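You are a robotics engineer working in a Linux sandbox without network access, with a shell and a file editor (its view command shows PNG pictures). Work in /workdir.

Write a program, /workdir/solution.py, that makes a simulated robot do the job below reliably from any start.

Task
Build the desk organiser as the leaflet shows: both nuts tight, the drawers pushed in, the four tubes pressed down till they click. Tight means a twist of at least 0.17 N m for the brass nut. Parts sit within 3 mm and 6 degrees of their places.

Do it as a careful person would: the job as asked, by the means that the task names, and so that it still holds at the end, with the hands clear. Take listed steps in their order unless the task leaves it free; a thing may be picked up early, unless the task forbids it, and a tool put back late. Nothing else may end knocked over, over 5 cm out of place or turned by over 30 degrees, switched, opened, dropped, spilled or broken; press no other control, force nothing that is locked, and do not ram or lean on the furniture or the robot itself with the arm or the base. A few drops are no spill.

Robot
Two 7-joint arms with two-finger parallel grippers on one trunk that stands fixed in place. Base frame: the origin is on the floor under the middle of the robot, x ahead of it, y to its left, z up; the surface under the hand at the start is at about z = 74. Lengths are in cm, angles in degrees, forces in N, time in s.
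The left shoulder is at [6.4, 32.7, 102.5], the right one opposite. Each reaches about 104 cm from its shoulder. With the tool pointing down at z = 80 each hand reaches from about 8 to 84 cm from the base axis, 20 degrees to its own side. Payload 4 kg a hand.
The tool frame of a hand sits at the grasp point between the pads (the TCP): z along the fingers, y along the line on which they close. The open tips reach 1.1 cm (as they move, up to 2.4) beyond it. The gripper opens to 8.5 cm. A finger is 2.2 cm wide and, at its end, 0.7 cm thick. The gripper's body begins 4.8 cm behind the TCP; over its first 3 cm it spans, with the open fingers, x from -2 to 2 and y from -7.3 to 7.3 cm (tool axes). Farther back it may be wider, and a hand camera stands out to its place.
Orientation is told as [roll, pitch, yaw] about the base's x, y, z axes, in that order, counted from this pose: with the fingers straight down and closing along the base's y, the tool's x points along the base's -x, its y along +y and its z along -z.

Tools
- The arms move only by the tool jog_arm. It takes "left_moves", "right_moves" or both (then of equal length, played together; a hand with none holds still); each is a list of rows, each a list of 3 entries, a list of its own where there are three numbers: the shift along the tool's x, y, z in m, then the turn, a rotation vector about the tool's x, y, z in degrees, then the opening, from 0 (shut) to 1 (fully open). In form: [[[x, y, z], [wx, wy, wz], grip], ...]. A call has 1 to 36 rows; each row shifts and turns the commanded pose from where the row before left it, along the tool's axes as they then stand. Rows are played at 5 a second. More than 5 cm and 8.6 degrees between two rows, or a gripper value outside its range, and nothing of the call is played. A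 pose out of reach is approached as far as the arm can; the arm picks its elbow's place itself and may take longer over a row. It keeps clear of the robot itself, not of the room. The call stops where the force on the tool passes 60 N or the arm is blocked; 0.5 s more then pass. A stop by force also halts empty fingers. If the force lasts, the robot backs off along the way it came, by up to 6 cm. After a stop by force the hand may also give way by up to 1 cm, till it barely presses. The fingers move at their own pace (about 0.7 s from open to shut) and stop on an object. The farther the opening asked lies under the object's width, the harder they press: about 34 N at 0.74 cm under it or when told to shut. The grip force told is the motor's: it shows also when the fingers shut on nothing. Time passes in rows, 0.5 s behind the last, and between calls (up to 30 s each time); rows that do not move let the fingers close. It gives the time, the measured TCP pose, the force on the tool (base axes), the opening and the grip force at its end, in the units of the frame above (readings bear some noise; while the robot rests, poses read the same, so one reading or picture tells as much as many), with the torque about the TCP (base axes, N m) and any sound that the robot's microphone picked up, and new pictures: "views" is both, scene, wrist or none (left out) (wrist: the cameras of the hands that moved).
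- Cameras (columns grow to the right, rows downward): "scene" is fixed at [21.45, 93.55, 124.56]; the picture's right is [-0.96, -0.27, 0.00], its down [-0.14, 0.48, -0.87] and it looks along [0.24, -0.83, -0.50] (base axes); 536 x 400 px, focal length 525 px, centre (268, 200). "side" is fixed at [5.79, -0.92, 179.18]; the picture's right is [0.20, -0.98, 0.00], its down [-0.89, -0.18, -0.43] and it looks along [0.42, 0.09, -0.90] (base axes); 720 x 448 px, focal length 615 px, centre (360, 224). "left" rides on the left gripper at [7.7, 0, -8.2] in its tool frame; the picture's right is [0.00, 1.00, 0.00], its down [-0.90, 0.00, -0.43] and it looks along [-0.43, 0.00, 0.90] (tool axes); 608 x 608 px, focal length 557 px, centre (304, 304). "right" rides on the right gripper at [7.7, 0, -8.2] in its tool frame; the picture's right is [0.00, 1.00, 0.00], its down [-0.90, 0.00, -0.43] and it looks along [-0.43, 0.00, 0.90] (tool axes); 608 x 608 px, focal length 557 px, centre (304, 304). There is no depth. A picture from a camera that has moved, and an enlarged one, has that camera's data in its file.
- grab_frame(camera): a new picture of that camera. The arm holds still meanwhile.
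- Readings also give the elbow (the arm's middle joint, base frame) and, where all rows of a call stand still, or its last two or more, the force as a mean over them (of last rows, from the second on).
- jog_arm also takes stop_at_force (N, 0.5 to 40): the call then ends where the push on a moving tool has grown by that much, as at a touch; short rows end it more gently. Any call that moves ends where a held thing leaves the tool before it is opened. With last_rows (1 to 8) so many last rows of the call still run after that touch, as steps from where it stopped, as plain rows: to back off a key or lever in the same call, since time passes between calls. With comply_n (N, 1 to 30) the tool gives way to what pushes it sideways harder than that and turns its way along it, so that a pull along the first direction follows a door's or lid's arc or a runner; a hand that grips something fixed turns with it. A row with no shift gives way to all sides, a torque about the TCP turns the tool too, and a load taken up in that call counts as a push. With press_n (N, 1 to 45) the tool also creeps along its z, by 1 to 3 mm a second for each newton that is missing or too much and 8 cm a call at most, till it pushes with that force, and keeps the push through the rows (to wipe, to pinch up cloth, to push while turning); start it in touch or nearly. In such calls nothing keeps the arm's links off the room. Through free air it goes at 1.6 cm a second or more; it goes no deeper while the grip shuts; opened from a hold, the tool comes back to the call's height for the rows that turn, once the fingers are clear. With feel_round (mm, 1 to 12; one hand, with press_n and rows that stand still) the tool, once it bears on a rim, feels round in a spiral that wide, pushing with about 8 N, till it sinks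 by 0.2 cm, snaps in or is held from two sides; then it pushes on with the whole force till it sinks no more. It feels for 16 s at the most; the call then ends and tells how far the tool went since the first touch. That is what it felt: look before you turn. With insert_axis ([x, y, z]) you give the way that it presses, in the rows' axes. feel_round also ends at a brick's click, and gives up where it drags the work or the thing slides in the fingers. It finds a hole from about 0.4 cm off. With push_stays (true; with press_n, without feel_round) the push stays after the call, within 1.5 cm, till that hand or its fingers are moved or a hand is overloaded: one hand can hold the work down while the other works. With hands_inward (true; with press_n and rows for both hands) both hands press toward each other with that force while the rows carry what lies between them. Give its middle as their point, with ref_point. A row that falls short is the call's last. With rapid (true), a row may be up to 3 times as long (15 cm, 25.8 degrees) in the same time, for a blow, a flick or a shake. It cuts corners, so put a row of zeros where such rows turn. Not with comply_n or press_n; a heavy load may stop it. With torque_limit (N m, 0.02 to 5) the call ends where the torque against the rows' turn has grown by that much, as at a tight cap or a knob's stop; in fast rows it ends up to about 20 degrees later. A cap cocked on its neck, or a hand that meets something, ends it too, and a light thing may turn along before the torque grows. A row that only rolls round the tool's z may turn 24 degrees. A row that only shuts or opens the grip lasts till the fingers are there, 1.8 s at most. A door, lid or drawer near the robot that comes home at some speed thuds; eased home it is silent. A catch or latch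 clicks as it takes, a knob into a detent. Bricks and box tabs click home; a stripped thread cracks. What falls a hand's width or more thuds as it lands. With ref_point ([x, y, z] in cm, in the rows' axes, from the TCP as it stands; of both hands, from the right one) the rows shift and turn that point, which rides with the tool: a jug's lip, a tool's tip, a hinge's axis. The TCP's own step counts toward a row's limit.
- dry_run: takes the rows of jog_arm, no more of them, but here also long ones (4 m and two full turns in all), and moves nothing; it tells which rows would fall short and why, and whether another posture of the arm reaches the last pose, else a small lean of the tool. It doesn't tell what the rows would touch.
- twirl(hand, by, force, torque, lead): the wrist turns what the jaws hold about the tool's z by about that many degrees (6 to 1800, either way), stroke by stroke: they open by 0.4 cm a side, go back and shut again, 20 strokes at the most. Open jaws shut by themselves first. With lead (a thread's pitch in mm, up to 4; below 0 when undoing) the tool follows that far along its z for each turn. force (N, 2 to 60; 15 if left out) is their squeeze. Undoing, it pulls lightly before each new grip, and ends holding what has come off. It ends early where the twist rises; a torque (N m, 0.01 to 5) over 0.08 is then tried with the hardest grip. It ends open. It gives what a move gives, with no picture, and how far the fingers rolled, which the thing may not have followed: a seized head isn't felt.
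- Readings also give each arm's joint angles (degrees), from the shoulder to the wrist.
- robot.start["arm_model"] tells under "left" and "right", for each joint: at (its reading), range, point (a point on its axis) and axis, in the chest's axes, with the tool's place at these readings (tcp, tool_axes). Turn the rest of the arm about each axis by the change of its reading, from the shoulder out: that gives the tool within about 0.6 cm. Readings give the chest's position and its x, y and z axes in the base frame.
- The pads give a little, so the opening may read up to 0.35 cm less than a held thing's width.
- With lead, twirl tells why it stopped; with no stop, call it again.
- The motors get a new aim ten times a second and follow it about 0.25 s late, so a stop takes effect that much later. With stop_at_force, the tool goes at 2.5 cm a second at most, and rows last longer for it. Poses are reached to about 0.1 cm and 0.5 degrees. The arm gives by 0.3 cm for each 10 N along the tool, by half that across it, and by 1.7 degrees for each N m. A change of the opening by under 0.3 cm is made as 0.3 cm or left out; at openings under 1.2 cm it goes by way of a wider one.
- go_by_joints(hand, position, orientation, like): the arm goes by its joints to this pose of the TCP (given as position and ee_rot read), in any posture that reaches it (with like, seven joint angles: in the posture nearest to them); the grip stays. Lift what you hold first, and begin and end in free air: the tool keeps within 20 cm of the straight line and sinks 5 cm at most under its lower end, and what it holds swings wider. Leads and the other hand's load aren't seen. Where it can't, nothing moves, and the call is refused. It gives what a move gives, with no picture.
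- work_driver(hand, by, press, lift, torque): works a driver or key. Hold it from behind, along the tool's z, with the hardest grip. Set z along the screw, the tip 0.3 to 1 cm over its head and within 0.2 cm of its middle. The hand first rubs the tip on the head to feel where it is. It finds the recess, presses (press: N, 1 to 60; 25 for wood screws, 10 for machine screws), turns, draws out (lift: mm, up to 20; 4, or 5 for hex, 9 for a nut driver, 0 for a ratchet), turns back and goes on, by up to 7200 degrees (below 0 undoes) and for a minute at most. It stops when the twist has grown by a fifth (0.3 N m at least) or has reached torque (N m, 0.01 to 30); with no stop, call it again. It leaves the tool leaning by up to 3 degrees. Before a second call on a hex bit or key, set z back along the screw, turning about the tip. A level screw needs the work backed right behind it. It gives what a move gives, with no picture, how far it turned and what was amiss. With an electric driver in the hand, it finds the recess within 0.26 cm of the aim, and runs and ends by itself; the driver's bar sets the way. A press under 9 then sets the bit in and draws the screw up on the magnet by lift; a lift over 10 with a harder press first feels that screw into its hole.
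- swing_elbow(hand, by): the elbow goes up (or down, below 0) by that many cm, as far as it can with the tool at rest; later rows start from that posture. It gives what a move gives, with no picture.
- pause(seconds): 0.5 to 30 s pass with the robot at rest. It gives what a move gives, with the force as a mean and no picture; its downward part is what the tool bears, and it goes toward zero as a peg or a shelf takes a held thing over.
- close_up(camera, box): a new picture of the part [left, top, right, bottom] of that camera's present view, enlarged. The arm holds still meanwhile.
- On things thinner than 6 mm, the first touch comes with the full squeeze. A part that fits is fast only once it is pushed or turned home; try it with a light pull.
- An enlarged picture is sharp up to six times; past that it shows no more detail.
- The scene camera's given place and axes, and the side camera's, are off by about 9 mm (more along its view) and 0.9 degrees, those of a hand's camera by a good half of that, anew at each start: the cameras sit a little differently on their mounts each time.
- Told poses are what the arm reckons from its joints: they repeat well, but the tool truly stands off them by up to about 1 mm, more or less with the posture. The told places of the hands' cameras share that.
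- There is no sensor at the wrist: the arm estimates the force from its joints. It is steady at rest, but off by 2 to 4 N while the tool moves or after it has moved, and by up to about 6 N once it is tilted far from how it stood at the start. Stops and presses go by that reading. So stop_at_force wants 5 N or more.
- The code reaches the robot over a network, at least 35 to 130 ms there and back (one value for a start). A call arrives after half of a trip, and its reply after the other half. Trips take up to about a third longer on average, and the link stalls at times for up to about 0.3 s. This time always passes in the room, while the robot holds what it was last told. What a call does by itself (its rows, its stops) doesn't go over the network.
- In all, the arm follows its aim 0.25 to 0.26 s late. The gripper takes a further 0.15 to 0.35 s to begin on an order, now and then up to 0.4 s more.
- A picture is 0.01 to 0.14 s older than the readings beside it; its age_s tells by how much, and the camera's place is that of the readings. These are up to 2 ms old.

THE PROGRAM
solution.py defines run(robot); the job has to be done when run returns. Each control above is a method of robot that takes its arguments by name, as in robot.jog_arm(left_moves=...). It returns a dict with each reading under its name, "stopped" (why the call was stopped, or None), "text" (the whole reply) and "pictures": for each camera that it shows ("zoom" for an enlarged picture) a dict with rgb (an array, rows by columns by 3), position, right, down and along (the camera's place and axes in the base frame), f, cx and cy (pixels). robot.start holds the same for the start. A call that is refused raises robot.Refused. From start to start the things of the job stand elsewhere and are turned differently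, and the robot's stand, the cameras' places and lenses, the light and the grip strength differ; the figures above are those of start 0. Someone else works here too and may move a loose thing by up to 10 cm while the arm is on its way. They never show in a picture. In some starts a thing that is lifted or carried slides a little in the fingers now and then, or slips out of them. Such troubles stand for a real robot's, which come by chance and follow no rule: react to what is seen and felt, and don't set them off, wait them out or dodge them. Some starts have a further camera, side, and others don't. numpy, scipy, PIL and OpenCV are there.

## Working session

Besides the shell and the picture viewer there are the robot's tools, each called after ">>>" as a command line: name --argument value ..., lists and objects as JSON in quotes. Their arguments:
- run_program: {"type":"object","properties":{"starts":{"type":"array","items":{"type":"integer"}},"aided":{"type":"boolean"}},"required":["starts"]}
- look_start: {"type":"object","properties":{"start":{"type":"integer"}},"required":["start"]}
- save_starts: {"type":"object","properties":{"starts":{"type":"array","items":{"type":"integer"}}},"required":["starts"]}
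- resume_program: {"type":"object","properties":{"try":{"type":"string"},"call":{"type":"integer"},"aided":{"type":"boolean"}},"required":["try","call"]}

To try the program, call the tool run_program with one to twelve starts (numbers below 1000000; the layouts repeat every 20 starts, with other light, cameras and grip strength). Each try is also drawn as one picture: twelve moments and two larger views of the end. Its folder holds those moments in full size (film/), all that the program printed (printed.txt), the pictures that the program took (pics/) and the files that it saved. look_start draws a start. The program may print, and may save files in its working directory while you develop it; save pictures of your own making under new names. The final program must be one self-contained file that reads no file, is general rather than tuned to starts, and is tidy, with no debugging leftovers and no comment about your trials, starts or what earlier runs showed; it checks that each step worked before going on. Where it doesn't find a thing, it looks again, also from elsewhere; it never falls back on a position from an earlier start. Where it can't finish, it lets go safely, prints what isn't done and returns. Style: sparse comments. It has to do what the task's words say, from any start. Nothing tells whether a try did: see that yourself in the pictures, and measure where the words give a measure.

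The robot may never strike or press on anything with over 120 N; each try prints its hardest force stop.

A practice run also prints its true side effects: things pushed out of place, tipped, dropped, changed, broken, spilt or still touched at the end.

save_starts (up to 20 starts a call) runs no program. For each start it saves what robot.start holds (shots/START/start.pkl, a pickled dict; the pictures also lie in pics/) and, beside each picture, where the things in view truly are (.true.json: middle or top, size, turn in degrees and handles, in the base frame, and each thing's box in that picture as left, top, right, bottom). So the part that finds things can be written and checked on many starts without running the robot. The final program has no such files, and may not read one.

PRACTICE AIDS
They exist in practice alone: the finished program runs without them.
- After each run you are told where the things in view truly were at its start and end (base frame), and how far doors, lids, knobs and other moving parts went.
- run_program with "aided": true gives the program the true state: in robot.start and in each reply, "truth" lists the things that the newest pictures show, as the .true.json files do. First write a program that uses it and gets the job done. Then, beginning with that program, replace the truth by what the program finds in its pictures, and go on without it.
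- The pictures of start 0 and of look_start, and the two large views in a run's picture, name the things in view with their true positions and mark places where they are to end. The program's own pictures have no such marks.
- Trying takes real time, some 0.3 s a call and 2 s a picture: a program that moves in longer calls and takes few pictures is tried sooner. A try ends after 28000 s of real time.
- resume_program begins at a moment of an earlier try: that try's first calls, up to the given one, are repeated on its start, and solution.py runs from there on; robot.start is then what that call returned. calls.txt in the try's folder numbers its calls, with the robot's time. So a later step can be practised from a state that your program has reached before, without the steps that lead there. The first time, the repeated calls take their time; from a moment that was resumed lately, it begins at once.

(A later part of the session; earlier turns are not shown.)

```bash
cd /workdir && cat src/g_grasps.py src/h_eyes.py src/i_handling.py
```

```text
class Grasp:
    """A way to hold a part: the tips end depth beyond the point, and the pads' middle lies aside of it."""

    def __init__(self, point, closing, approach, depth, width, spare, cost=0.0, fine=True, aside=0.0):
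        R = np.array([np.cross(closing, approach), closing, approach]).T
        self.point = np.array(point, float)
        self.tool = Pose(self.point + R @ vec(aside, 0, depth - tip_reach(width)), R)
        self.width, self.opening, self.cost, self.fine = width, min(width + spare, FULL_OPENING), cost, fine


def leaning(point, closing, approach, leans, depth, width, spare, cost=0.0, fine=True, aside=0.0):
    """Grasps that lean about the closing line, each with the camera on either side."""
    return [Grasp(point, way * closing, turn(closing, lean) @ approach, depth, width, spare, cost, fine, way * aside)
            for lean in leans for way in (1, -1)]


def by_edges(point, closing, width, aside=0.0):
    return [g for face in (Y, -Y) for g in leaning(point, closing, face, (0, 20, -20), 0.24, width, 1.4, 1, False, aside)]


@functools.lru_cache(maxsize=None)
def grasps(kind):
    few, many = (0, 15, -15, 30, -30), (0, 15, -15, 30, -30, 42, -42)
    if kind == "wall":
        found = (leaning((0, 0, 2.4), Y, -Z, many, 0.8, 0.6, 1.8) + leaning((3.2, 0, 2.4), Y, -Z, (20, 35, 50), 0.6, 0.6, 1.8, 2)
                 + by_edges((0, 0, 2.1), Z, 4.2) + by_edges((-2.8, 0, 2.1), Z, 5.8))
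    elif kind == "cheek":
        found = (leaning((0, 0, 2.2), Y, -Z, many, 0.7, 0.6, 1.0) + leaning((0, 0, 3.4), Y, -Z, few, 0.3, 0.6, 1.0, 3)
                 + leaning((1.0, 0, 3.0), Y, -Z, (20, 35, 50), 0.7, 0.6, 1.0, 1.5) + by_edges((0, 0, 1.3), X, 4.2))
    elif kind == "divider":
        found = (leaning((0, 0, 5.4), Y, -Z, many, 0.7, 0.6, 1.8) + leaning((2.8, 0, 5.4), Y, -Z, (20, 35, 50), 0.6, 0.6, 1.8, 2)
                 + by_edges((-3.2, 0, 3.75), Z, 7.5, 0.5))
    elif kind == "deck":
        found = leaning((0, 0, 5.6), Y, -Z, few, 0.7, 0.6, 2.4)
    elif kind == "drawer":
        found = [g for side in (1, -1) for g in leaning((-2.4, 4.33 * side, 2.5), Y, -Z, (0, -15), 0.7, 0.4, 1.6)
                 + leaning((-4.29, 2.3 * side, 2.5), X, -Z, (0,), 0.7, 0.44, 1.6, 0.5)]
    elif kind == "reel":
        found = (leaning((0, 0, 0), X, -Z, (0, 12, -12), 0.7, 4.8, 1.4) + leaning((0, 0, 1.6), Y, -Z, (0,), 0.25, 1.9, 1.2, 2)
                 + leaning((0, 0, 0), X, -Z, (30, 45, 60), 0.4, 4.8, 1.4, 1, False))
    elif kind == "nut":
        found = (leaning((0, 0, 0.9), Y, -Z, (0,), 0.4, 2.45, 1.3) + leaning((0, 0, 0.9), Y, -Z, (15,), 0.3, 2.45, 1.3, 0, False)
                 + leaning((0, 0, 0.9), Y, -Z, (35, 45, 55), 0.25, 2.45, 1.3, 0, False, -0.3)
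                 + leaning((0, 0, 0.9), Y, -Z, (127, 135), 0.15, 2.45, 1.3, 0, False, 0.72))
    else:
        length = TUBE_LENGTHS[kind]
        found = (leaning((0, 0, length - 1.8), Y, -Z, (0, 15, 28), 0.9, 2.95, 1.0)
                 + leaning((0, 0, 1.3), Y, -Z, (90, 105), 0.9, 2.95, 1.6, 0, False)
                 + leaning((0, 0, 1.3), Y, -Z, (90,), 0.35, 2.95, 0.8, 1, False))
    return [g for g in found if room_between(gripper(g.opening), g.tool, SHAPES[kind], Pose()) > 0.1]


@functools.lru_cache(maxsize=None)
def likenesses(kind):
    """The turns that leave a part as it is."""
    half = Pose(R=turn(Z, 180))
    if kind in ROUND:
        spins = [Pose(R=turn(ROUND[kind], a)) for a in range(0, 360, 15)]
        return spins + [half @ s for s in spins] if kind == "reel" else spins
    if kind == "wall":
        over = Pose(WALL_HEIGHT * Z, turn(Y, 180))
        return [Pose(), half, over, half @ over]
    return [Pose(), half] if kind in ("cheek", "divider") else [Pose()]


def squared_up(kind, pose):
    """The same pose of a round part, spun so that a level grasp is among its likenesses."""
    if kind not in ROUND:
        return pose
    axis, level = pose.R @ ROUND[kind], np.cross(Z, pose.R @ ROUND[kind])
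    if norm(level) < 0.15:
        return pose
    mine = pose.R @ (X if kind == "reel" else Y)
    return Pose(pose.p, turn(axis, np.degrees(np.arctan2(np.cross(mine, level) @ axis, mine @ level))) @ pose.R)


class Stance:
    """A hand at a part that lies, or is to lie, at a pose."""

    def __init__(self, hand, grasp, pose, cost):
        self.hand, self.grasp, self.pose, self.cost = hand, grasp, pose, cost
        self.tool = pose @ grasp.tool
        self.hover = self.tool.along(-HOVER)


HOVER = 6.5


class Planner:
    """Finds stances that the arms reach and that keep the grippers off everything else."""

    def __init__(self, world, hands):
        self.world, self.hands = world, hands

    def stances(self, kind, poses, hand, grasp, skip, most=1):
        options = [p @ like for p in poses for like in likenesses(kind)]
        options = sorted(((hand.strain(p @ grasp.tool), i) for i, p in enumerate(options)), key=lambda o: o[0]), options
        found = []
        for strain, i in options[0]:
            if strain == np.inf or (len(found) >= most and strain + grasp.cost > found[most - 1].cost):
                break
            stance = Stance(hand, grasp, options[1][i], strain + grasp.cost)
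            if hand.strain(stance.hover) == np.inf:
                continue
            room = self.room(stance, skip)
            if room > 0.1:
                stance.cost += 3 * max(0.55 - room, 0) / 0.45
                found = sorted(found + [stance], key=lambda s: s.cost)
        return found[:most]

    def room(self, stance, skip):
        grasp, tool = stance.grasp, stance.tool
        room = self.world.room(gripper(grasp.opening), tool, skip)
        for shape, pose in ((gripper(grasp.width), tool), (gripper(grasp.opening), tool.along(-2)),
                            (gripper(grasp.opening), stance.hover), (gripper(grasp.opening), stance.hover.up(4))):
            if room > 0.1:
                room = min(room, self.world.room(shape, pose, skip))
        return room

    def picks(self, thing):
        pose = squared_up(thing.kind, thing.pose)
        return [s for hand in self.hands for grasp in grasps(thing.kind)
                for s in self.stances(thing.kind, [pose], hand, grasp, [thing], 3)]

    def direct(self, thing, picks, goals, fine=True):
        """Pairs of stances in which one hand takes the thing to one of the goals, best first."""
        pairs, places = [], {}
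        for pick in sorted(picks, key=lambda s: s.cost):
            key = pick.hand, pick.grasp
            if (pick.grasp.fine or not fine) and not (len(pairs) > 5 and pick.cost > pairs[5][0]):
                if key not in places:
                    places[key] = self.stances(thing.kind, goals, *key, [thing], 3)
                pairs += [(pick.cost + place.cost + pick.tool.gap(place.tool)[1] / 150, pick, place) for place in places[key]]
                pairs.sort(key=lambda p: p[0])
        return [p[1:] for p in pairs]

    def meetings(self, kind, pick, spot):
        """Stances of both hands in which the other hand takes the part over in a fine grasp, best first."""
        giver, taker = pick.hand, next(h for h in self.hands if h is not pick.hand)
        a, found = pick.grasp.tool, []
        for grasp, like in itertools.product([g for g in grasps(kind) if g.fine], likenesses(kind)):
            b = like @ grasp.tool
            down, across = unit(a.R[:, 2] + b.R[:, 2]), unit(a.R[:, 2] - b.R[:, 2])
            if not 50 < angle(a.R[:, 2], b.R[:, 2]) < 125:
                continue
            for yaw, lean in itertools.product((0, 25, -25), (0, -20)):
                R = (turn(Z, yaw) @ turn(Y, lean) @ np.array([-Z, -giver.sign * Y, -giver.sign * X]).T
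                     @ np.array([down, across, np.cross(down, across)]))
                pose = Pose(spot - R @ SHAPES[kind].middle, R)
                cost = giver.strain(pose @ a) + taker.strain(pose @ b) + grasp.cost + abs(yaw) / 100
                if cost < np.inf:
                    found.append((cost, Stance(giver, pick.grasp, pose, 0), Stance(taker, grasp, pose @ like, 0)))
        for _, give, take in sorted(found, key=lambda f: f[0]):
            if all(room_between(gripper(p), give.tool.along(-i), gripper(q), take.tool.along(-j)) > 0.35
                   for p, i, q, j in ((give.grasp.width, 0, take.grasp.opening, 0), (give.grasp.opening, 0, take.grasp.width, 0),
                                      (give.grasp.width, 0, take.grasp.opening, 3), (give.grasp.opening, 3, take.grasp.width, 0))):
                yield give, take


KIT = {"divider": 1, "reel": 1, "wall": 3, "cheek": 2, "drawer": 2, "blue": 1, "pink": 1, "green": 1, "yellow": 1, "nut": 2}


class Eyes:
    """Moving about over the table, and keeping the world up to date."""

    def __init__(self, robot):
        self.robot, self.world = robot, World()
        self.hands = self.left, self.right = Hand(robot, "left"), Hand(robot, "right")
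        self.floor = self.deck = self.spare = None

    def other(self, hand):
        return self.right if hand is self.left else self.left

    def headroom(self, hand, start, goal):
        """The TCP's height at which the hand and its load pass over what stands between the two poses."""
        points = gripper(hand.width).corners
        if hand.load:
            points = np.vstack([points, hand.held @ hand.load.shape.corners])
        path = [start] + between(start, goal, step=3)
        drop = max(-(points @ p.R[2]).min() for p in path)
        reach = max(9.0, np.hypot(*points[points[:, 2] > -4, :2].T).max() + 4)
        tops = [t.top for t in self.world.things if t.kind != "leaflet"
                and min(norm((p.p - t.middle)[:2]) for p in path) < t.shape.radius + reach]
        return max(tops + [self.world.table]) + drop + 2.0

    def go(self, hand, goal, then=(), alone=True):
        if alone:
            self.park(self.other(hand))
        hand.go(goal, then, self.headroom(hand, hand.aim, goal))

    def park(self, hand):
        spot = vec(30, 46 * hand.sign, 106)
        if norm(hand.aim.p - spot) > 3:
            upright = aligning(hand.aim.R[:, 2], -Z) @ hand.aim.R
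            level = tool_pose(spot, heading(-upright[:, 0]))
            try:
                self.go(hand, level, alone=False)
            except Trouble:
                self.go(hand, tool_pose(spot), alone=False)

    def look_at(self, hand, target, distance, yaw=0.0, pitch=0.0):
        self.go(hand, hand.within_reach(view_pose(target, distance, yaw, pitch), target))
        return hand.look()

    def looker(self, spot):
        """The free hand that is nearer to the spot, with its fingers out of the way."""
        hand = min(self.hands, key=lambda h: norm(h.arm.shoulder - spot) + 1000 * bool(h.load))
        hand.set_opening(FULL_OPENING)
        return hand

    def carried(self, hand):
        return [(hand.load.shape, hand.pose @ hand.held, 0.12)] if hand.load else []

    def survey(self):
        world = self.world
        for hand in self.hands:
            hand.set_opening(FULL_OPENING)
            hand.move(hand.aim.at_height(max(hand.aim.p[2], 104)))
        self.find_floor_and_deck()
        flats = [self.floor, self.deck]
        views = []
        for hand in self.hands:
            middle = (self.floor.middle + self.deck.middle) / 2 + vec(0, 3 * hand.sign, -3.5)
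            mine = []
            for yaw, pitch in ((0, -8), (-65, 0), (-20, 25), (55, 0), (25, -15), (-40, 10), (80, 10)):
                mine.append(self.look_at(hand, middle, 36, yaw * hand.sign, pitch))
                if len(mine) >= 4:
                    hand.mount, poses, agreed = calibrate(hand.mount, mine, flats)
                    if agreed >= 4:
                        break
            else:
                raise Trouble(f"the {hand.side} camera's pictures do not agree")
            hand.white = white_of([v.rgb for v in mine])
            for thing, pose in zip(flats, poses):
                thing.pose = pose
            world.table = (poses[0].p[2] + poses[1].p[2]) / 2
            views += self.look_over(hand)
        self.spare, self.floor.seat = self.deck.pose.p, Pose()
        world.add("leaflet", flat(*(self.floor.pose.p + 11 * X)))
        self.stock(views)

    def find_floor_and_deck(self):
        for hand, target in ((self.left, (50, 2)), (self.right, (48, -14)), (self.left, (48, 20)), (self.right, (62, 0))):
            view = self.look_at(hand, vec(*target, self.world.table), 52, 0, 5)
            for kind in ("deck", "floor"):
                if not self.world.all(kind):
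                    fits = self.world.find(kind, [view], (20, -45), (85, 45), yaws=(-45, 45), loose=True)
                    if fits and fits[0].quality > 0.62 and fits[0].count > 250:
                        self.world.add(kind, flat(*fits[0].pose.p[:2], self.world.table, fits[0].pose.yaw))
            if self.world.all("floor") and self.world.all("deck"):
                self.floor, self.deck = self.world.all("floor") + self.world.all("deck")
                return
        raise Trouble("the floor and the deck were not found")

    def look_over(self, hand):
        """Pictures of the table on the hand's side of the floor."""
        base = vec(*self.floor.pose.p[:2], self.world.table + 2)
        spots = ((-8, 28, 44, 0, 10), (-5, 31, 34, -50, 5)) if hand is self.left else ((-7, -31, 44, 0, 10), (4, -33, 44, 45, 5))
        return [self.look_at(hand, base + vec(x, y, 0), *rest) for x, y, *rest in spots]

    def stock(self, views):
        """Enters the boards and the loose parts that the pictures show."""
        middle = self.floor.pose.p[:2]
        for low, high in (((-32, 10), (22, 52)), ((-32, -52), (22, -10))):
            pose = self.world.find_board(views, middle + low, middle + high)
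            if pose:
                self.world.add("board", pose)
        for kind, count in KIT.items():
            for fit in self.world.find(kind, views, middle - (30, 52), middle + (26, 48), count=count):
                self.world.add(kind, fit.pose)

    def seek(self, kind, near=None):
        """Looks for a loose part: round where it was last, then over the whole table."""
        base = self.floor.pose.p
        spots = ([] if near is None else [(near, 30)]) + [(base + vec(x, y, 0), 42) for x, y in
                                                          ((-8, 0), (-7, 29), (-8, -30), (8, -36), (8, 10), (-12, -44))]
        for spot, distance in spots:
            spot = vec(*spot[:2], self.world.table + 1)
            hand = self.looker(spot)
            views = [self.look_at(hand, spot, distance, yaw * hand.sign, 15) for yaw in (10, -50)]
            for fit in self.world.find(kind, views, spot[:2] - distance / 2, spot[:2] + distance / 2, loose=True):
                return self.world.add(kind, fit.pose)
        raise Trouble(f"no loose {kind} is to be seen")

    def fix_base(self, view, extra=()):
        """Finds the organiser again in a picture, by its floor or, once that is on, its deck."""
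        fit = self.world.fit_organiser(self.floor.pose, [view], extra)
        if fit.support < 0.75:
            fit = self.world.fit_organiser(fit.pose, [view], extra, slack=4)
        if fit.support < 0.6 or fit.count < 30:
            raise Lost("the organiser is not where it was")
        self.move_base(fit.pose)

    def find_base(self):
        """Looks for the organiser round where it was last."""
        last, top = self.floor.pose, self.deck if self.deck.seat else self.floor
        spots = lifted(grid(last.p[:2] - 13, last.p[:2] + 13, 1.0), last.p[2])
        hand = self.looker(last.p)
        for yaw, pitch in ((0, 5), (45, 10), (-45, 10)):
            view = self.look_at(hand, last.p + 3 * Z, 44, yaw, pitch)
            found = search(view, top.shape, top.seat, last.yaw + np.arange(-35, 36, 3.5), spots, 1.0)
            fits = [self.world.fit_organiser(pose @ top.seat.inv, [view], reach=0.8) for _, pose in found[:4]]
            fit = max(fits, key=lambda f: f.support, default=None)
            if fit and fit.support > 0.6:
                return self.move_base(self.world.fit_organiser(fit.pose, [view]).pose)
        raise Trouble("the organiser is not to be seen")

    def move_base(self, pose):
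        self.floor.pose = pose
        for thing in self.world.things:
            if thing.seat:
                thing.pose = pose @ thing.seat


class Handler(Eyes):
    """Taking parts, passing them from hand to hand and setting them down."""

    def __init__(self, robot):
        super().__init__(robot)
        self.planner = Planner(self.world, self.hands)

    def confirm(self, thing, pose, views):
        fit = self.world.refit(thing.kind, pose, views, [thing])
        if fit.support < 0.55 or fit.colour < 0.4:
            self.world.things.remove(thing)
            self.seek(thing.kind, thing.middle)
            raise Trouble(f"the {thing.kind} is not where it was")
        thing.pose = fit.pose
        return fit.pose

    def pick(self, thing, stance, later):
        hand, grasp = stance.hand, stance.grasp
        hand.set_opening(grasp.opening)
        self.go(hand, stance.hover, later)
        views = [hand.look()]
        pose = self.confirm(thing, stance.pose, views)
        hand.move((pose @ grasp.tool).along(-3.0))
        views.append(hand.look())
        pose = self.confirm(thing, pose, views)
        self.grip(hand, thing, grasp, pose)
        self.world.things.remove(thing)
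        hand.move(hand.aim.up(1.5), step=0.5)

    def grip(self, hand, thing, grasp, pose):
        tool = pose @ grasp.tool
        hand.move(tool.along(-2.6))
        hand.touch(tool, 8, 0.5)
        if hand.pose.gap(tool)[0] > 0.3:
            raise Trouble(f"the fingers met something on their way to the {thing.kind}")
        hand.set_opening(0)
        if abs(hand.width - grasp.width) > 0.3:
            hand.set_opening(grasp.opening)
            raise Trouble(f"the fingers missed the {thing.kind}")
        held = hand.pose.inv @ pose
        R = aligning(held.R @ grasp.tool.R[:, 1], Y) @ held.R
        hand.load, hand.grasp, hand.held = thing, grasp, Pose(held @ grasp.point * (1, 0, 1) - R @ grasp.point, R)

    def put_off(self, hand):
        """Enters the held part among the things on the table."""
        thing, hand.load = hand.load, None
        thing.pose = hand.pose @ hand.held
        self.world.things.append(thing)
        return thing

    def release(self, hand):
        thing = self.put_off(hand)
        hand.set_opening(hand.grasp.opening)
        hand.move(hand.aim.along(-HOVER))
        return thing

    def feel_hold(self, hand, view):
        """Finds how the part sits in the fingers; it may have slid or turned between the pads."""
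        shape, pose, point = hand.load.shape, view.tool @ hand.held, hand.grasp.point

        def fitted(start, slack):
            about = np.eye(6)
            about[:3, 3:] = -np.radians(np.cross(np.eye(3), point))
            prior = spread((0.1 * slack, 0.08, 0.07 * slack), (0.7, 1.5 * slack, 0.5), (view.tool.inv @ start).R.T)
            if hand.load.kind in ROUND:
                prior[3:, 3:] += 10 * np.outer(ROUND[hand.load.kind], ROUND[hand.load.kind])
            return Fit(shape, start, [view], about.T @ prior @ about, reach=0.25)

        fit = fitted(pose, 1)
        slid = max((fitted(p, 3) for p in slides(view, shape, pose, point)), key=lambda f: f.support)
        if slid.support > fit.support + 0.05:
            fit = slid
        if fit.support < 0.5:
            raise Trouble(f"the {hand.load.kind} is not made out in the fingers")
        hand.held = view.tool.inv @ fit.pose
        return fit

    def pass_on(self, give, take, later):
        giver, taker = give.hand, take.hand
        thing = giver.load
        self.go(giver, give.tool, [give.hover])
        self.feel_hold(giver, giver.look())
        taker.set_opening(take.grasp.opening)
        pose = giver.pose @ giver.held @ give.pose.inv @ take.pose
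        self.go(taker, (pose @ take.grasp.tool).along(-HOVER - 4), later, alone=False)
        fingers = [(gripper(giver.width), giver.pose, 0.15)]
        views = []
        for back in (HOVER, 3.0):
            taker.move((pose @ take.grasp.tool).along(-back))
            views.append(taker.look())
            fit = self.world.fit(thing.kind, pose, views, extra=fingers, slack=2)
            if fit.support < 0.5:
                raise Trouble(f"the {thing.kind} is not seen in the other hand")
            pose = fit.pose
        self.grip(taker, thing, take.grasp, pose)
        giver.load = None
        giver.set_opening(give.grasp.opening)
        giver.move(giver.aim.along(-HOVER - 3))

    def set_down(self, hand, place):
        self.go(hand, place.tool.up(2), [place.tool, place.hover])
        self.feel_hold(hand, hand.look())
        low = min((hand.aim @ hand.held @ hand.load.shape.corners)[:, 2].min(),
                  (hand.aim @ gripper(hand.width).corners)[:, 2].min() - 0.05) - self.world.table
        hand.move(hand.aim.up(0.6 - low))
        hand.touch(hand.aim.up(-0.6), 6)
        self.release(hand)

    def free_spots(self, thing):
        spots = sorted(grid((-3, -8), (3, 8), 2) + self.spare[:2], key=lambda s: norm(s - self.spare[:2]))
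        points = circle(thing.shape.radius + 3, n=16)
        return [s for s in spots if all(clearance(t.shape.prisms, t.pose.inv @ lifted(points + s, self.world.table + 0.6)).min() > 1.5
                                        for t in self.world.things if t is not thing)]

    def relay(self, thing, picks):
        """Sets a part down on the free table, nearer to upright, to take it anew."""
        rests = [r[0] for r in RESTS[thing.kind] if not r[3]]
        for rest in sorted(rests, key=lambda r: r.tilt):
            goals = [flat(*spot, self.world.table, yaw) @ rest for spot in self.free_spots(thing)[:2]
                     for yaw in (range(0, 360, 45) if rest.tilt or thing.kind != "nut" else (0,))]
            for pick, place in self.planner.direct(thing, picks, goals, fine=False)[:8]:
                later = [pick.tool, pick.tool.up(HOVER), place.tool.up(HOVER), place.tool, place.hover]
                if pick.hand.can_go(pick.hover, later, 92):
                    self.pick(thing, pick, later)
                    return self.set_down(pick.hand, place)
        raise Trouble(f"no way to hold the {thing.kind} was found")
```

```bash
cd /workdir && cat src/j_builder.py; cat dev/trace.py dev/rr.py dev/sm.py dev/make.sh dev/resume.sh dev/ed.py dev/lg.sh
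```

```text
PITCH, NUT_GAP, FREE_TURN, SNUG, TIGHT = 0.08, 0.45, 1770, 0.06, 0.25
DRAWER_OUT = 4.6


class Job:
    def __init__(self, name, kind, x, y, z):
        self.name, self.kind, self.seat = name, kind, flat(x, y, z)
        self.thing, self.done, self.turned = None, False, 0.0


def leaflet_jobs():
    return ([Job(f"{side} wall", "wall", 0, y, FLOOR_TOP) for side, y in (("right", -10), ("middle", 0), ("left", 10))]
            + [Job("deck", "deck", 0, 0, FLOOR_TOP + WALL_HEIGHT)]
            + [Job(f"{side} nut", "nut", *rod, DECK_TOP) for side, rod in zip(("left", "right"), RODS)]
            + [Job(f"{side} drawer", "drawer", -0.42, y, FLOOR_TOP) for side, y in (("left", 5), ("right", -5))]
            + [Job(f"{colour} tube", colour, *hole, DECK_TOP) for colour, hole in TUBE_HOLES.items()]
            + [Job(f"{side} cheek", "cheek", 0, y, DECK_TOP) for side, y in (("inner", -2.8), ("outer", -5.6))]
            + [Job("divider", "divider", 0, -8.2, DECK_TOP), Job("reel", "reel", 0, -4.2, DECK_TOP + 3.1)])


def rolls(tool):
    return [tool @ Pose(R=turn(Z, a)) for a in (85, 0, -85, 0)]


class Builder(Handler):
    def __init__(self, robot):
        super().__init__(robot)
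        self.jobs = leaflet_jobs()

    def build(self):
        self.survey()
        self.assemble()

    def assemble(self):
        for job in self.jobs:
            if not job.done:
                self.install(job)
        for hand in self.hands:
            self.park(hand)

    def install(self, job):
        trouble = None
        for _ in range(6):
            try:
                if trouble:
                    self.recover(trouble)
                if not job.thing:
                    self.build_in(*self.fetch(job), job)
                self.finish(job)
                job.done = True
                return
            except Trouble as error:
                print(f"{job.name}: {error}")
                trouble = error
        raise Trouble(f"the {job.name} could not be fitted")

    def recover(self, trouble):
        """Backs the hands off and brings the world up to date."""
        lost = []
        for hand in self.hands:
            try:
                hand.call("pause", seconds=0.5)
            except Dropped:
                lost.append((hand.load.kind, hand.pose.p))
                hand.load = None
        for hand in sorted(self.hands, key=lambda h: bool(h.load)):
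            if hand.aim.p[2] < 97:
                hand.move(hand.aim.up(3) if hand.load else hand.aim.along(-HOVER))
        if isinstance(trouble, Lost):
            self.find_base()
        for kind, spot in lost:
            self.seek(kind, spot)

    def goal(self, job):
        """Where the hand lets go of the part."""
        seat = self.floor.pose @ job.seat
        return seat @ Pose(-DRAWER_OUT * X) if job.kind == "drawer" else seat

    def path_of(self, job, place):
        """The poses that the tool passes while it builds the part in."""
        if job.kind == "drawer":
            start = place.tool.shifted(-6 * place.pose.R[:, 0])
            return [start.up(3), start, place.tool, place.hover]
        return [place.tool.up(HOVER), place.tool, *(rolls(place.tool) if job.kind == "nut" else ()), place.hover]

    def fetch(self, job):
        """Gets a part for the job into a hand, in a grasp that it can be built in with."""
        for hand in self.hands:
            if hand.load:
                for place in self.planner.stances(job.kind, [self.goal(job)], hand, hand.grasp, []):
                    return hand, place
        for _ in range(4):
            loose = [t for t in self.world.all(job.kind) if not t.seat] or [self.seek(job.kind)]
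            thing = min(loose, key=lambda t: norm(t.middle - self.floor.pose.p) + t.pose.tilt)
            picks = self.planner.picks(thing)
            for pick, place in self.planner.direct(thing, picks, [self.goal(job)])[:8]:
                later = [pick.tool, pick.tool.up(HOVER), *self.path_of(job, place)]
                if pick.hand.can_go(pick.hover, later, 92):
                    self.pick(thing, pick, later)
                    return pick.hand, place
            if job.kind not in ("nut", "reel", "drawer", "deck"):
                return self.hand_over(job, thing, picks)
            self.relay(thing, picks)
        raise Trouble(f"no way to hold the {job.name} was found")

    def hand_over(self, job, thing, picks):
        spot = vec(np.clip(self.spare[0], 40, 50), np.clip(self.spare[1], -6, 6), self.world.table + 17)
        for pick in sorted(picks, key=lambda s: s.cost)[:6]:
            for give, take in itertools.islice(self.planner.meetings(job.kind, pick, spot), 8):
                for place in self.planner.stances(job.kind, [self.goal(job)], take.hand, take.grasp, [thing], 2):
                    first, second = [pick.tool, pick.tool.up(HOVER), give.tool, give.hover], [take.tool, *self.path_of(job, place)]
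                    if pick.hand.can_go(pick.hover, first, 92) and take.hand.can_go(take.hover, second, 92):
                        self.pick(thing, pick, first)
                        self.pass_on(give, take, second)
                        return take.hand, place
        raise Trouble(f"no way to hold the {job.name} was found")

    def aim(self, hand, job, place, offset):
        """Looks at the organiser and the held part; gives the tool's pose with the part at its place."""
        like = min(likenesses(job.kind), key=lambda k: (self.goal(job) @ k).gap(place.pose)[1])
        self.go(hand, (self.goal(job) @ like @ hand.held.inv).shifted(self.floor.pose.R @ offset), self.path_of(job, place)[1:])
        view = hand.look()
        self.feel_hold(hand, view)
        self.fix_base(view, self.carried(hand))
        return self.goal(job) @ like @ hand.held.inv

    def build_in(self, hand, place, job):
        if job.kind == "drawer":
            return self.slide_in(hand, place, job)
        entry = {"deck": 1.8, "nut": 0.9, "reel": 1.7}.get(job.kind, 0.8)
        force, rest = {"nut": (6, 0.68), "reel": (6, 0.25)}.get(job.kind, (14, 0.25))
        goal = self.aim(hand, job, place, vec(4, 0, 6) if job.kind == "deck" else (entry + 1.2) * Z)
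        hand.move(goal.up(entry + 1.2))
        hand.settle(goal.up(entry + 0.4))
        hand.touch(goal.up(-0.3), force)
        if job.kind in TUBE_LENGTHS and not hand.heard("click"):
            hand.touch(goal.up(-1.2), 30, 0.15)
        if hand.pose.p[2] - goal.p[2] > rest:
            hand.feel_in(force, 3)
        if hand.pose.p[2] - goal.p[2] > rest:
            raise Trouble(f"the {job.kind} does not go into its place")
        if job.kind == "nut":
            thing, job.turned = self.put_off(hand), 0.0
            self.twirl(hand, job, 360, SNUG)
        else:
            thing = self.release(hand)
        self.check(hand, job, thing, 0.7 if job.kind == "nut" else 0.25)

    def slide_in(self, hand, place, job):
        goal = self.aim(hand, job, place, vec(-5.5, 0, 8))
        way = self.floor.pose.R[:, 0]
        start = goal.shifted(-(4.47 + 5.5 + 0.4 - DRAWER_OUT + job.seat.p[0]) * way)
        hand.move(start.at_height(hand.aim.p[2]), start.up(1.0))
        hand.settle(start.up(0.12))
        hand.touch(goal.up(0.12), 8, 0.3)
        if (goal.p - hand.pose.p) @ way > 1.0:
            hand.move(start.up(0.3))
            raise Trouble("the drawer does not go into its place")
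        job.thing = self.release(hand)
        job.thing.seat = job.seat @ Pose(-DRAWER_OUT * X)
        self.fix_base(hand.look())

    def measure(self, job, thing, view):
        """The part's fit in the picture, and its pose counted from its place."""
        others = [(t.shape, t.pose, -0.025) for t in self.world.things if t.seat and t is not thing]
        fit = self.world.fit(job.kind, thing.pose, [view], [t for t in self.world.things if t.seat] + [thing], others, slack=2)
        off = min(((self.floor.pose @ job.seat).inv @ fit.pose @ k for k in likenesses(job.kind)), key=lambda p: Pose().gap(p)[1])
        return fit, off

    def check(self, hand, job, thing, tolerance):
        """Looks whether the part that was let go sits at its place."""
        view = hand.look()
        loose = thing.pose
        like = min(likenesses(job.kind), key=lambda k: (loose @ k).gap(self.floor.pose @ job.seat)[1])
        thing.seat = job.seat.up(0.35) if job.kind == "nut" else job.seat
        self.move_base(self.floor.pose)
        job.thing = thing
        self.fix_base(view)
        fit, off = self.measure(job, thing, view)
        if fit.support < 0.55 or norm(off.p) > tolerance or off.tilt > 4:
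            job.thing, thing.seat, thing.pose = None, None, fit.pose
            raise Trouble(f"the {job.kind} does not sit at its place")

    def finish(self, job):
        if job.kind == "drawer":
            self.push_home(job)
        elif job.kind == "nut":
            # A nut that bears on the deck alone levers its other end up, so both stop short of it at first.
            while job.turned < FREE_TURN:
                self.screw(job, min(720, FREE_TURN + 6 - job.turned), SNUG)
            other = next(j for j in self.jobs if j.kind == "nut" and j is not job)
            if other.thing:
                for nut, torque in ((job, SNUG), (other, TIGHT), (job, TIGHT), (other, TIGHT)):
                    if not any(self.screw(nut, 640, torque) for _ in range(4)):
                        raise Trouble(f"the {nut.name} does not get tight")

    def twirl(self, hand, job, by, torque):
        """Screws a nut on; tells whether the twist rose to the torque."""
        text = hand.call("twirl", by=by, force=20, torque=torque, lead=10 * PITCH)["text"]
        rolled = re.search(r"fingers rolled: (-?[\d.]+)", text)
        job.turned += float(rolled.group(1)) if rolled else by
        hand.opening = hand.width if hand.width > 3 else 0.0
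        hand.set_opening(grasps("nut")[0].opening)
        hand.move(hand.aim.along(-3.5))
        if "nothing" in text:
            raise Trouble("the fingers lost the nut")
        return "rose to the torque" in text

    def screw(self, job, by, torque):
        """Turns a nut that is on its rod."""
        grasp, nut = grasps("nut")[0], job.thing
        nut.seat = job.seat.up(max(NUT_GAP - PITCH * job.turned / 360, 0))
        self.move_base(self.floor.pose)
        options = [s for hand in self.hands for s in self.planner.stances("nut", [nut.pose], hand, grasp, [nut], 5)]
        options.sort(key=lambda s: s.cost + s.hand.aim.gap(s.tool)[0] / 30)
        stance = next((s for s in options if s.hand.can_go(s.hover, [s.tool, *rolls(s.tool)], 92)), None)
        if not stance:
            raise Trouble(f"no hand reaches the {job.name}")
        hand = stance.hand
        hand.set_opening(grasp.opening)
        self.go(hand, stance.tool.along(-3.5), [stance.tool, *rolls(stance.tool)])
        view = hand.look()
        self.fix_base(view)
        fit, off = self.measure(job, nut, view)
        if fit.support < 0.55 or norm(off.p[:2]) > 0.3:
            self.world.things.remove(nut)
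            job.thing = None
            raise Trouble("the nut is not on its rod")
        if off.p[2] - (nut.seat.p - job.seat.p)[2] > 0.22:
            job.turned -= 360
        tool = Pose(nut.pose @ grasp.tool.p, stance.tool.R)
        hand.settle(tool.along(-1.6))
        hand.touch(tool, 8, 0.4)
        if hand.pose.gap(tool)[0] > 0.3:
            raise Trouble("the fingers met something on their way to the nut")
        return self.twirl(hand, job, by, torque) and off.p[2] < 0.35

    def push_home(self, job):
        """Pushes the drawer in by its knob with the fingertips."""
        knob = self.floor.pose @ job.seat @ vec(-5.8, 0, 2.2)
        R = tool_pose(knob, self.floor.pose.yaw, -15).R
        home, way = Pose(knob - R @ vec(-1.1, 0, 1.7), R), self.floor.pose.R[:, 0]
        hand = min(self.hands, key=lambda h: h.strain(home) + h.aim.gap(home)[0] / 30)
        hand.set_opening(0.6)
        self.go(hand, home.shifted(-(DRAWER_OUT + 1.5) * way), [home])
        hand.touch(home.shifted(0.1 * way), 6, 0.3)
        hand.move(hand.aim.shifted(-2 * way), hand.aim.shifted(-5 * way).up(7))
        job.thing.seat = job.seat
        self.move_base(self.floor.pose)
        view = hand.look()
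        self.fix_base(view)
        self.measure(job, job.thing, view)


def run(robot):
    Builder(robot).build()


# ---- dev only ----
import pickle, time, traceback, os
np.set_printoptions(precision=2, suppress=True, linewidth=200)
LOG = open('log.txt', 'w')
T0 = time.process_time()
NOW = {'t': 0, 'calls': 0, 'pic': 0}
def note(*a):
    print(f"[{NOW['t']:.0f} c{NOW['calls']} cpu{time.process_time()-T0:.0f}]", *a, file=LOG, flush=True)
def P(p): return f"{p.p} y{p.yaw:.1f} t{p.tilt:.1f}"
class Spy:
    def __init__(s, r): s.r = r; s.start = r.start; s.Refused = r.Refused
    def __getattr__(s, name):
        def f(**k):
            NOW['calls'] += 1
            try: r = getattr(s.r, name)(**k)
            except s.r.Refused as e:
                note('REFUSED', name, e); raise
            NOW['t'] = r.get('t', NOW['t']) or NOW['t']
            side = k.get('hand') or ('left' if 'left_moves' in k else 'right')
            extra = [l for l in r['text'].split('\n') if l.strip() and not l.startswith(('t:', 'left_', 'right_', 'chest', 'left joints', 'right joints'))]
            extra = [l.replace("the force on the tool changed by as much as was asked; the commanded pose now lies on the row's line, as far along as the tool got", 'FORCE') for l in extra]
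            opts = {a: b for a, b in k.items() if not a.endswith('_moves') and a not in ('like', 'position', 'orientation', 'hand')}
            if name == 'grab_frame': pass
            elif name == 'dry_run':
                if 'fall short' in r['text']: note('    dry', side, r['text'][:150].replace('\n', ' '))
            else:
                n = len(k.get(side + '_moves', []))
                note('   ' + ('!' if opts or extra else ' '), name[:5], side[0], n, opts or '', np.array(r[side + '_position']), np.array(r[side + '_ee_rot']), 'F', np.array(r[side + '_force']), 'w', r[side + '_width'], r[side + '_finger_force'],
                     'q', np.round(r[side + '_joint angles']).astype(int) if name != 'jog_arm' or n > 8 else '', extra or '')
            return r
        return f
VIEWS = []
_look = Hand.look
def look(self):
    v = _look(self); v.n = NOW['pic'] = len(VIEWS)
    VIEWS.append(dict(side=self.side, tool=(v.tool.p, v.tool.R), width=self.width, call=NOW['calls'], f=v.f, t=NOW['t']))
    cv2.imwrite(f'v{v.n:03d}.png', v.rgb[..., ::-1]); note('  look', v.n, self.side, P(v.tool))
    return v
Hand.look = look
class _K(dict):
    def __missing__(s, k): return 'organiser'
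KINDS = _K({id(s): k for k, s in SHAPES.items()})
FITS = []
def keep(fit, tag, before=None):
    FITS.append(dict(tag=tag, kind=KINDS[id(fit.shape)], pose=(fit.pose.p, fit.pose.R), views=[v.n for v in fit.views], cams=[(v.camera.p, v.camera.R) for v in fit.views], q=fit.quality,
                     blockers=[(KINDS[id(s)], p.p, p.R, m) for s, p, m in fit.blockers if id(s) in KINDS]))
    note('  FIT', len(FITS) - 1, tag, KINDS[id(fit.shape)], [v.n for v in fit.views], P(fit.pose), f'q{fit.quality:.2f} s{fit.support:.2f} c{fit.colour:.2f} n{fit.count}', '' if before is None else f'd{before.offset(fit.pose)}')
def wrapm(cls, name, after=None, before=None):
    if not hasattr(cls, name): return
    g = getattr(cls, name)
    def f(self, *a, **k):
        c = before(self, *a, **k) if before else None
        r = g(self, *a, **k)
        if after: after(self, r, c, *a, **k)
        return r
    setattr(cls, name, f)
INFIND = [0]
def _b(s, *a, **k): INFIND[0] += 1
def _a(s, r, c, kind, *a, **k):
    INFIND[0] -= 1
    for f in r: keep(f, 'find')
    if not r: note('  find', kind, 'nothing')
wrapm(World, 'find', _a, _b)
wrapm(World, 'fit', lambda s, r, c, kind, pose, *a, **k: INFIND[0] or keep(r, 'fit', pose))
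def _a2(s, r, c, kind, pose, *a, **k):
    INFIND[0] -= 1; INFIND[0] or keep(r, 'refit', pose)
wrapm(World, 'refit', _a2, _b)
wrapm(Builder, 'feel_hold', lambda s, r, c, hand, view, *a, **k: (keep(r, 'held', view.tool @ c), note('     in tool', Pose(hand.held @ hand.grasp.point).p, turn_of(hand.held.R @ hand.grasp.tool.R))), lambda s, hand, *a, **k: hand.held)
wrapm(World, 'fit_organiser', lambda s, r, c, pose, *a, **k: keep(r, 'base', pose))
wrapm(Builder, 'measure', lambda s, r, c, job, *a: note('     off', job.name, r[1].p, turn_of(r[1].R)))
wrapm(Builder, 'aim', lambda s, r, c, *a: note('     goal', r.p))
def U(p): return p and (p.p.tolist(), p.R.tolist())
def save_state(s):
    st = dict(table=s.world.table, spare=list(s.spare), things=[(t.kind, U(t.pose), U(t.seat)) for t in s.world.things],
              jobs=[s.world.things.index(j.thing) if j.thing in s.world.things else None for j in s.jobs], done=[(j.done, j.turned) for j in s.jobs],
              hands=[(U(h.mount), list(h.white), U(h.aim), h.opening) for h in s.hands], model=s.robot.start['arm_model'])
    pickle.dump(st, open(f"state_{NOW['calls']}.pkl", 'wb'))
def load_state(robot, blob):
    import base64
    st = pickle.loads(base64.b64decode(blob)); V = lambda u: u and Pose(*u)
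    if 'arm_model' not in robot.start: robot.start['arm_model'] = st['model']
    s = Builder(robot); s.world.table, s.spare = st['table'], np.array(st['spare'])
    for k, p, seat in st['things']: s.world.add(k, V(p)).seat = V(seat)
    s.floor, s.deck = s.world.all('floor')[0], s.world.all('deck')[0]; s.floor.seat = Pose()
    for j, i, d in zip(s.jobs, st['jobs'], st['done']): j.thing, (j.done, j.turned) = (None if i is None else s.world.things[i]), (d if isinstance(d, tuple) else (d, 0))
    for h, (m, w, aim, o) in zip(s.hands, st['hands']): h.mount, h.white, h.aim, h.opening = V(m), np.array(w), V(aim), o
    return s
wrapm(Builder, 'install', None, lambda s, job: (note('=== JOB', job.name), save_state(s)))
def S(s): return f"{s.hand.side} tool {s.tool.p} yaw {heading(-s.tool.R[:,0]):.0f} tilt {angle(s.tool.R[:,2],-Z):.0f} pt {s.grasp.point} w {s.grasp.width} cost {s.cost:.2f}"
wrapm(Builder, 'pick', None, lambda s, t, st, *a: note(' PICK', t.kind, S(st)))
wrapm(Builder, 'build_in', None, lambda s, h, st, *a: note(' PLACE', S(st)))
wrapm(Builder, 'set_down', None, lambda s, h, st=None, *a: note(' SETDOWN', st and S(st)))
wrapm(Builder, 'pass_on', None, lambda s, a, b, *c: note(' PASS', S(a), '->', S(b)))
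_cal = calibrate
def calibrate(m, v, t):
    r = _cal(m, v, t); note('CAL', CAMERA.offset(r[0]), [P(p) for p in r[1]], r[2]); return r
_print = print
def print(*a, **k):
    _print(*a, **k)
    if 'file' not in k: note('PRINT', *a)
_init = Builder.__init__
B = []
def init(self, robot):
    _init(self, robot); B.append(self)
Builder.__init__ = init
_run = run
def run(robot):
    try: (DEV if 'DEV' in globals() else _run)(Spy(robot))
    except Exception:
        note(traceback.format_exc()); _print(traceback.format_exc().strip().split('\n')[-1])
    finally:
        note('END'); pickle.dump(dict(views=VIEWS, fits=FITS, mounts={h.side: (h.mount.p, h.mount.R, h.white) for h in B[0].hands}), open('trace.pkl', 'wb'))
# load a run: R=load('runs/006_start0'); R.view(n)
exec(open('/workdir/dev/lib.py').read())
from PIL import Image
class Run:
    def __init__(s,d):
        if not d.startswith('runs'): d=sorted(glob.glob(f'/workdir/runs/{d}*'))[0]
        s.d=d; s.t=pickle.load(open(d+'/trace.pkl','rb'))
    def view(s,n):
        v=s.t['views'][n]; p,R,white=s.t['mounts'][v['side']]
        tool=Pose(*v['tool']); ax=tool.R@CAMERA.R
        rgb=np.array(Image.open(f'{s.d}/v{n:03d}.png').convert('RGB'))
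        w=View(dict(rgb=rgb,right=ax[:,0],down=ax[:,1],along=ax[:,2],f=v['f'],cx=304,cy=304),tool.p,Pose(p,R),v['width'],white); w.n=n; w.side=v['side']
        return w
    def fit(s,i,k=-1,up=2,crop=True):
        f=s.t['fits'][i]; v=s.view(f['views'][k]); v.camera=Pose(*f['cams'][k]); pose=Pose(*f['pose'])
        shape=SHAPES.get(f['kind'])
        if shape is None:
            shape=Assembly([(SHAPES[k],pose.inv@Pose(p,R)) for k,p,R,m in f['blockers'] if m==-0.025 and k in ("floor", "wall", "deck", "cheek", "divider")]); shape.corners=shape.edges[:,:3]
        im=overlay(v,[(shape,pose)],[(SHAPES[k],Pose(p,R),m) for k,p,R,m in f['blockers']],up)
        if crop:
            u=v.project(pose@shape.corners)*up; a=np.clip(u.min(0)-30,0,608*up).astype(int); b=np.clip(u.max(0)+30,0,608*up).astype(int)
            if (b-a).min()>10: im=im[a[1]:b[1],a[0]:b[0]]
        return (f"{i} {f['tag']} {f['kind']} q{f['q']:.2f}",im)
# sm.py RUN [from] [to] : very brief log
import sys,glob,re
for d in sorted(glob.glob(f'/workdir/runs/{sys.argv[1]}*')):
    a=sys.argv[2] if len(sys.argv)>2 else '.'; b=sys.argv[3] if len(sys.argv)>3 else 'NEVER'
    on=False; out=[]
    for l in open(d+'/log.txt'):
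        if on and re.search(b,l): break
        on=on or re.search(a,l)
        if not on: continue
        m=re.match(r'\[(\d+) c(\d+) cpu\d+\] *(.*)',l)
        if not m:
            if re.match(r'\S*(Error|Trouble|Lost|Dropped)',l) or (l.startswith('  File') and ', in f' not in l): out.append(l.strip().replace('File "solution.py", ','')[:150])
            continue
        t,c,x=m.groups(); x=re.sub(r' +',' ',x).replace('[ ','[').replace(' ]',']')
        if x.startswith('==='): out.append(f'\n[{t}s c{c}] {x[8:]}:')
        elif x.startswith(('PICK','PLACE','SETDOWN')): m=re.match(r'(\w+) .*?(left|right) .*yaw (\S+) tilt (\d+).*cost (\S+)',x); out.append(f'{m[1].lower()}({m[2][0]} y{m[3]} t{m[4]} c{m[5]})' if m else x[:30])
        elif x.startswith('PASS'): out.append('PASS')
        elif x.startswith('PRINT'): out.append(f'\n   !!c{c} {x[6:]} |')
        elif x.startswith('FIT'):
            m=re.match(r'FIT (\d+) (\w+) (\w+) .* q(\S+) s(\S+) c(\S+) n(\d+)',x)
            if float(m[5])<0.75 or float(m[6])<0.7: out.append(f'<{m[1]} {m[2]} {m[3]} s{m[5]} c{m[6]} n{m[7]}>')
        elif x.startswith('off'): out.append('off'+x[x.index('['):])
        elif 'twirl' in x[:10]: m=re.search(r"'torque': ([\d.]+).*rolled: (\S+)'",x); out.append(f"tw{m[1]}:{m[2]}"+(' T' if 'rose' in x else '')+(x[x.index('stopped'):] if 'stopped' in x and 'rose to the torque' not in x else ''))
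        elif 'go_by' in x[:10]: out.append('J')
        elif 'feel_round' in x: out.append('FEEL'+x[x.rindex("['"):][:70] if "['" in x else 'FEEL')
        elif 'sound' in x or 'click' in x or 'thud' in x: out.append('SOUND'+' '.join(re.findall(r"'[^']*(?:sound|click|thud)[^']*'",x))[:80])
        elif x.startswith('!') and "['" in x and 'FORCE' not in x: out.append(x[x.index("['"):][:140])
        elif x.startswith(('REFUSED','END')): out.append(f'{t}s {x[:120]}')
    print('#',d.split('/')[-1],' '.join(out))
#!/bin/bash
# make.sh [final | extra dev files]
cd /workdir
if [ "$1" = final ]; then cat src/*.py > solution.py; else cat src/*.py dev/trace.py "$@" > solution.py; fi
python -m py_compile solution.py
#!/bin/bash
# resume.sh RUNPREFIX CALL [extra.py]: solution.py that goes on from a saved state
cd /workdir
f=$(ls runs/$1*/state_$2.pkl | head -1)
{ echo "BLOB = '$(base64 -w0 $f)'"; if [ -n "$3" ]; then cat $3; else echo "def DEV(robot):
    NOW['calls'] = $2
    load_state(robot, BLOB).assemble()"; fi; } > tmp/_res.py
dev/make.sh tmp/_res.py
def sub(f,a,b,n=1):
    f='/workdir/'+(f if '/' in f else [g for g in __import__('glob').glob('src/*.py') if g.startswith('src/'+f)][0])
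    s=open(f).read(); assert a in s,(f,a); open(f,'w').write(s.replace(a,b,n))
#!/bin/bash
# lg.sh RUN [from-regex] [to-regex]: brief log
f=$(ls -d /workdir/runs/$1* | tail -1)/log.txt
awk -v a="${2:-.}" -v b="${3:-NEVERMATCH}" '!p&&$0~a{p=1;print;next} p&&$0~b{exit} p' $f | sed -E 's/ cpu[0-9]+//; s/ +/ /g; s/\[ /[/g; s/ \]/]/g; s/ q $//; s/ q +$//; s/stop_at_force/saf/; s/jog_a //' | if [ -z "$ALL" ]; then grep -vE '^\[[0-9]+ c[0-9]+\] ([lr] [0-9]+ |look )'; else cat; fi | cut -c1-${W:-330}
```

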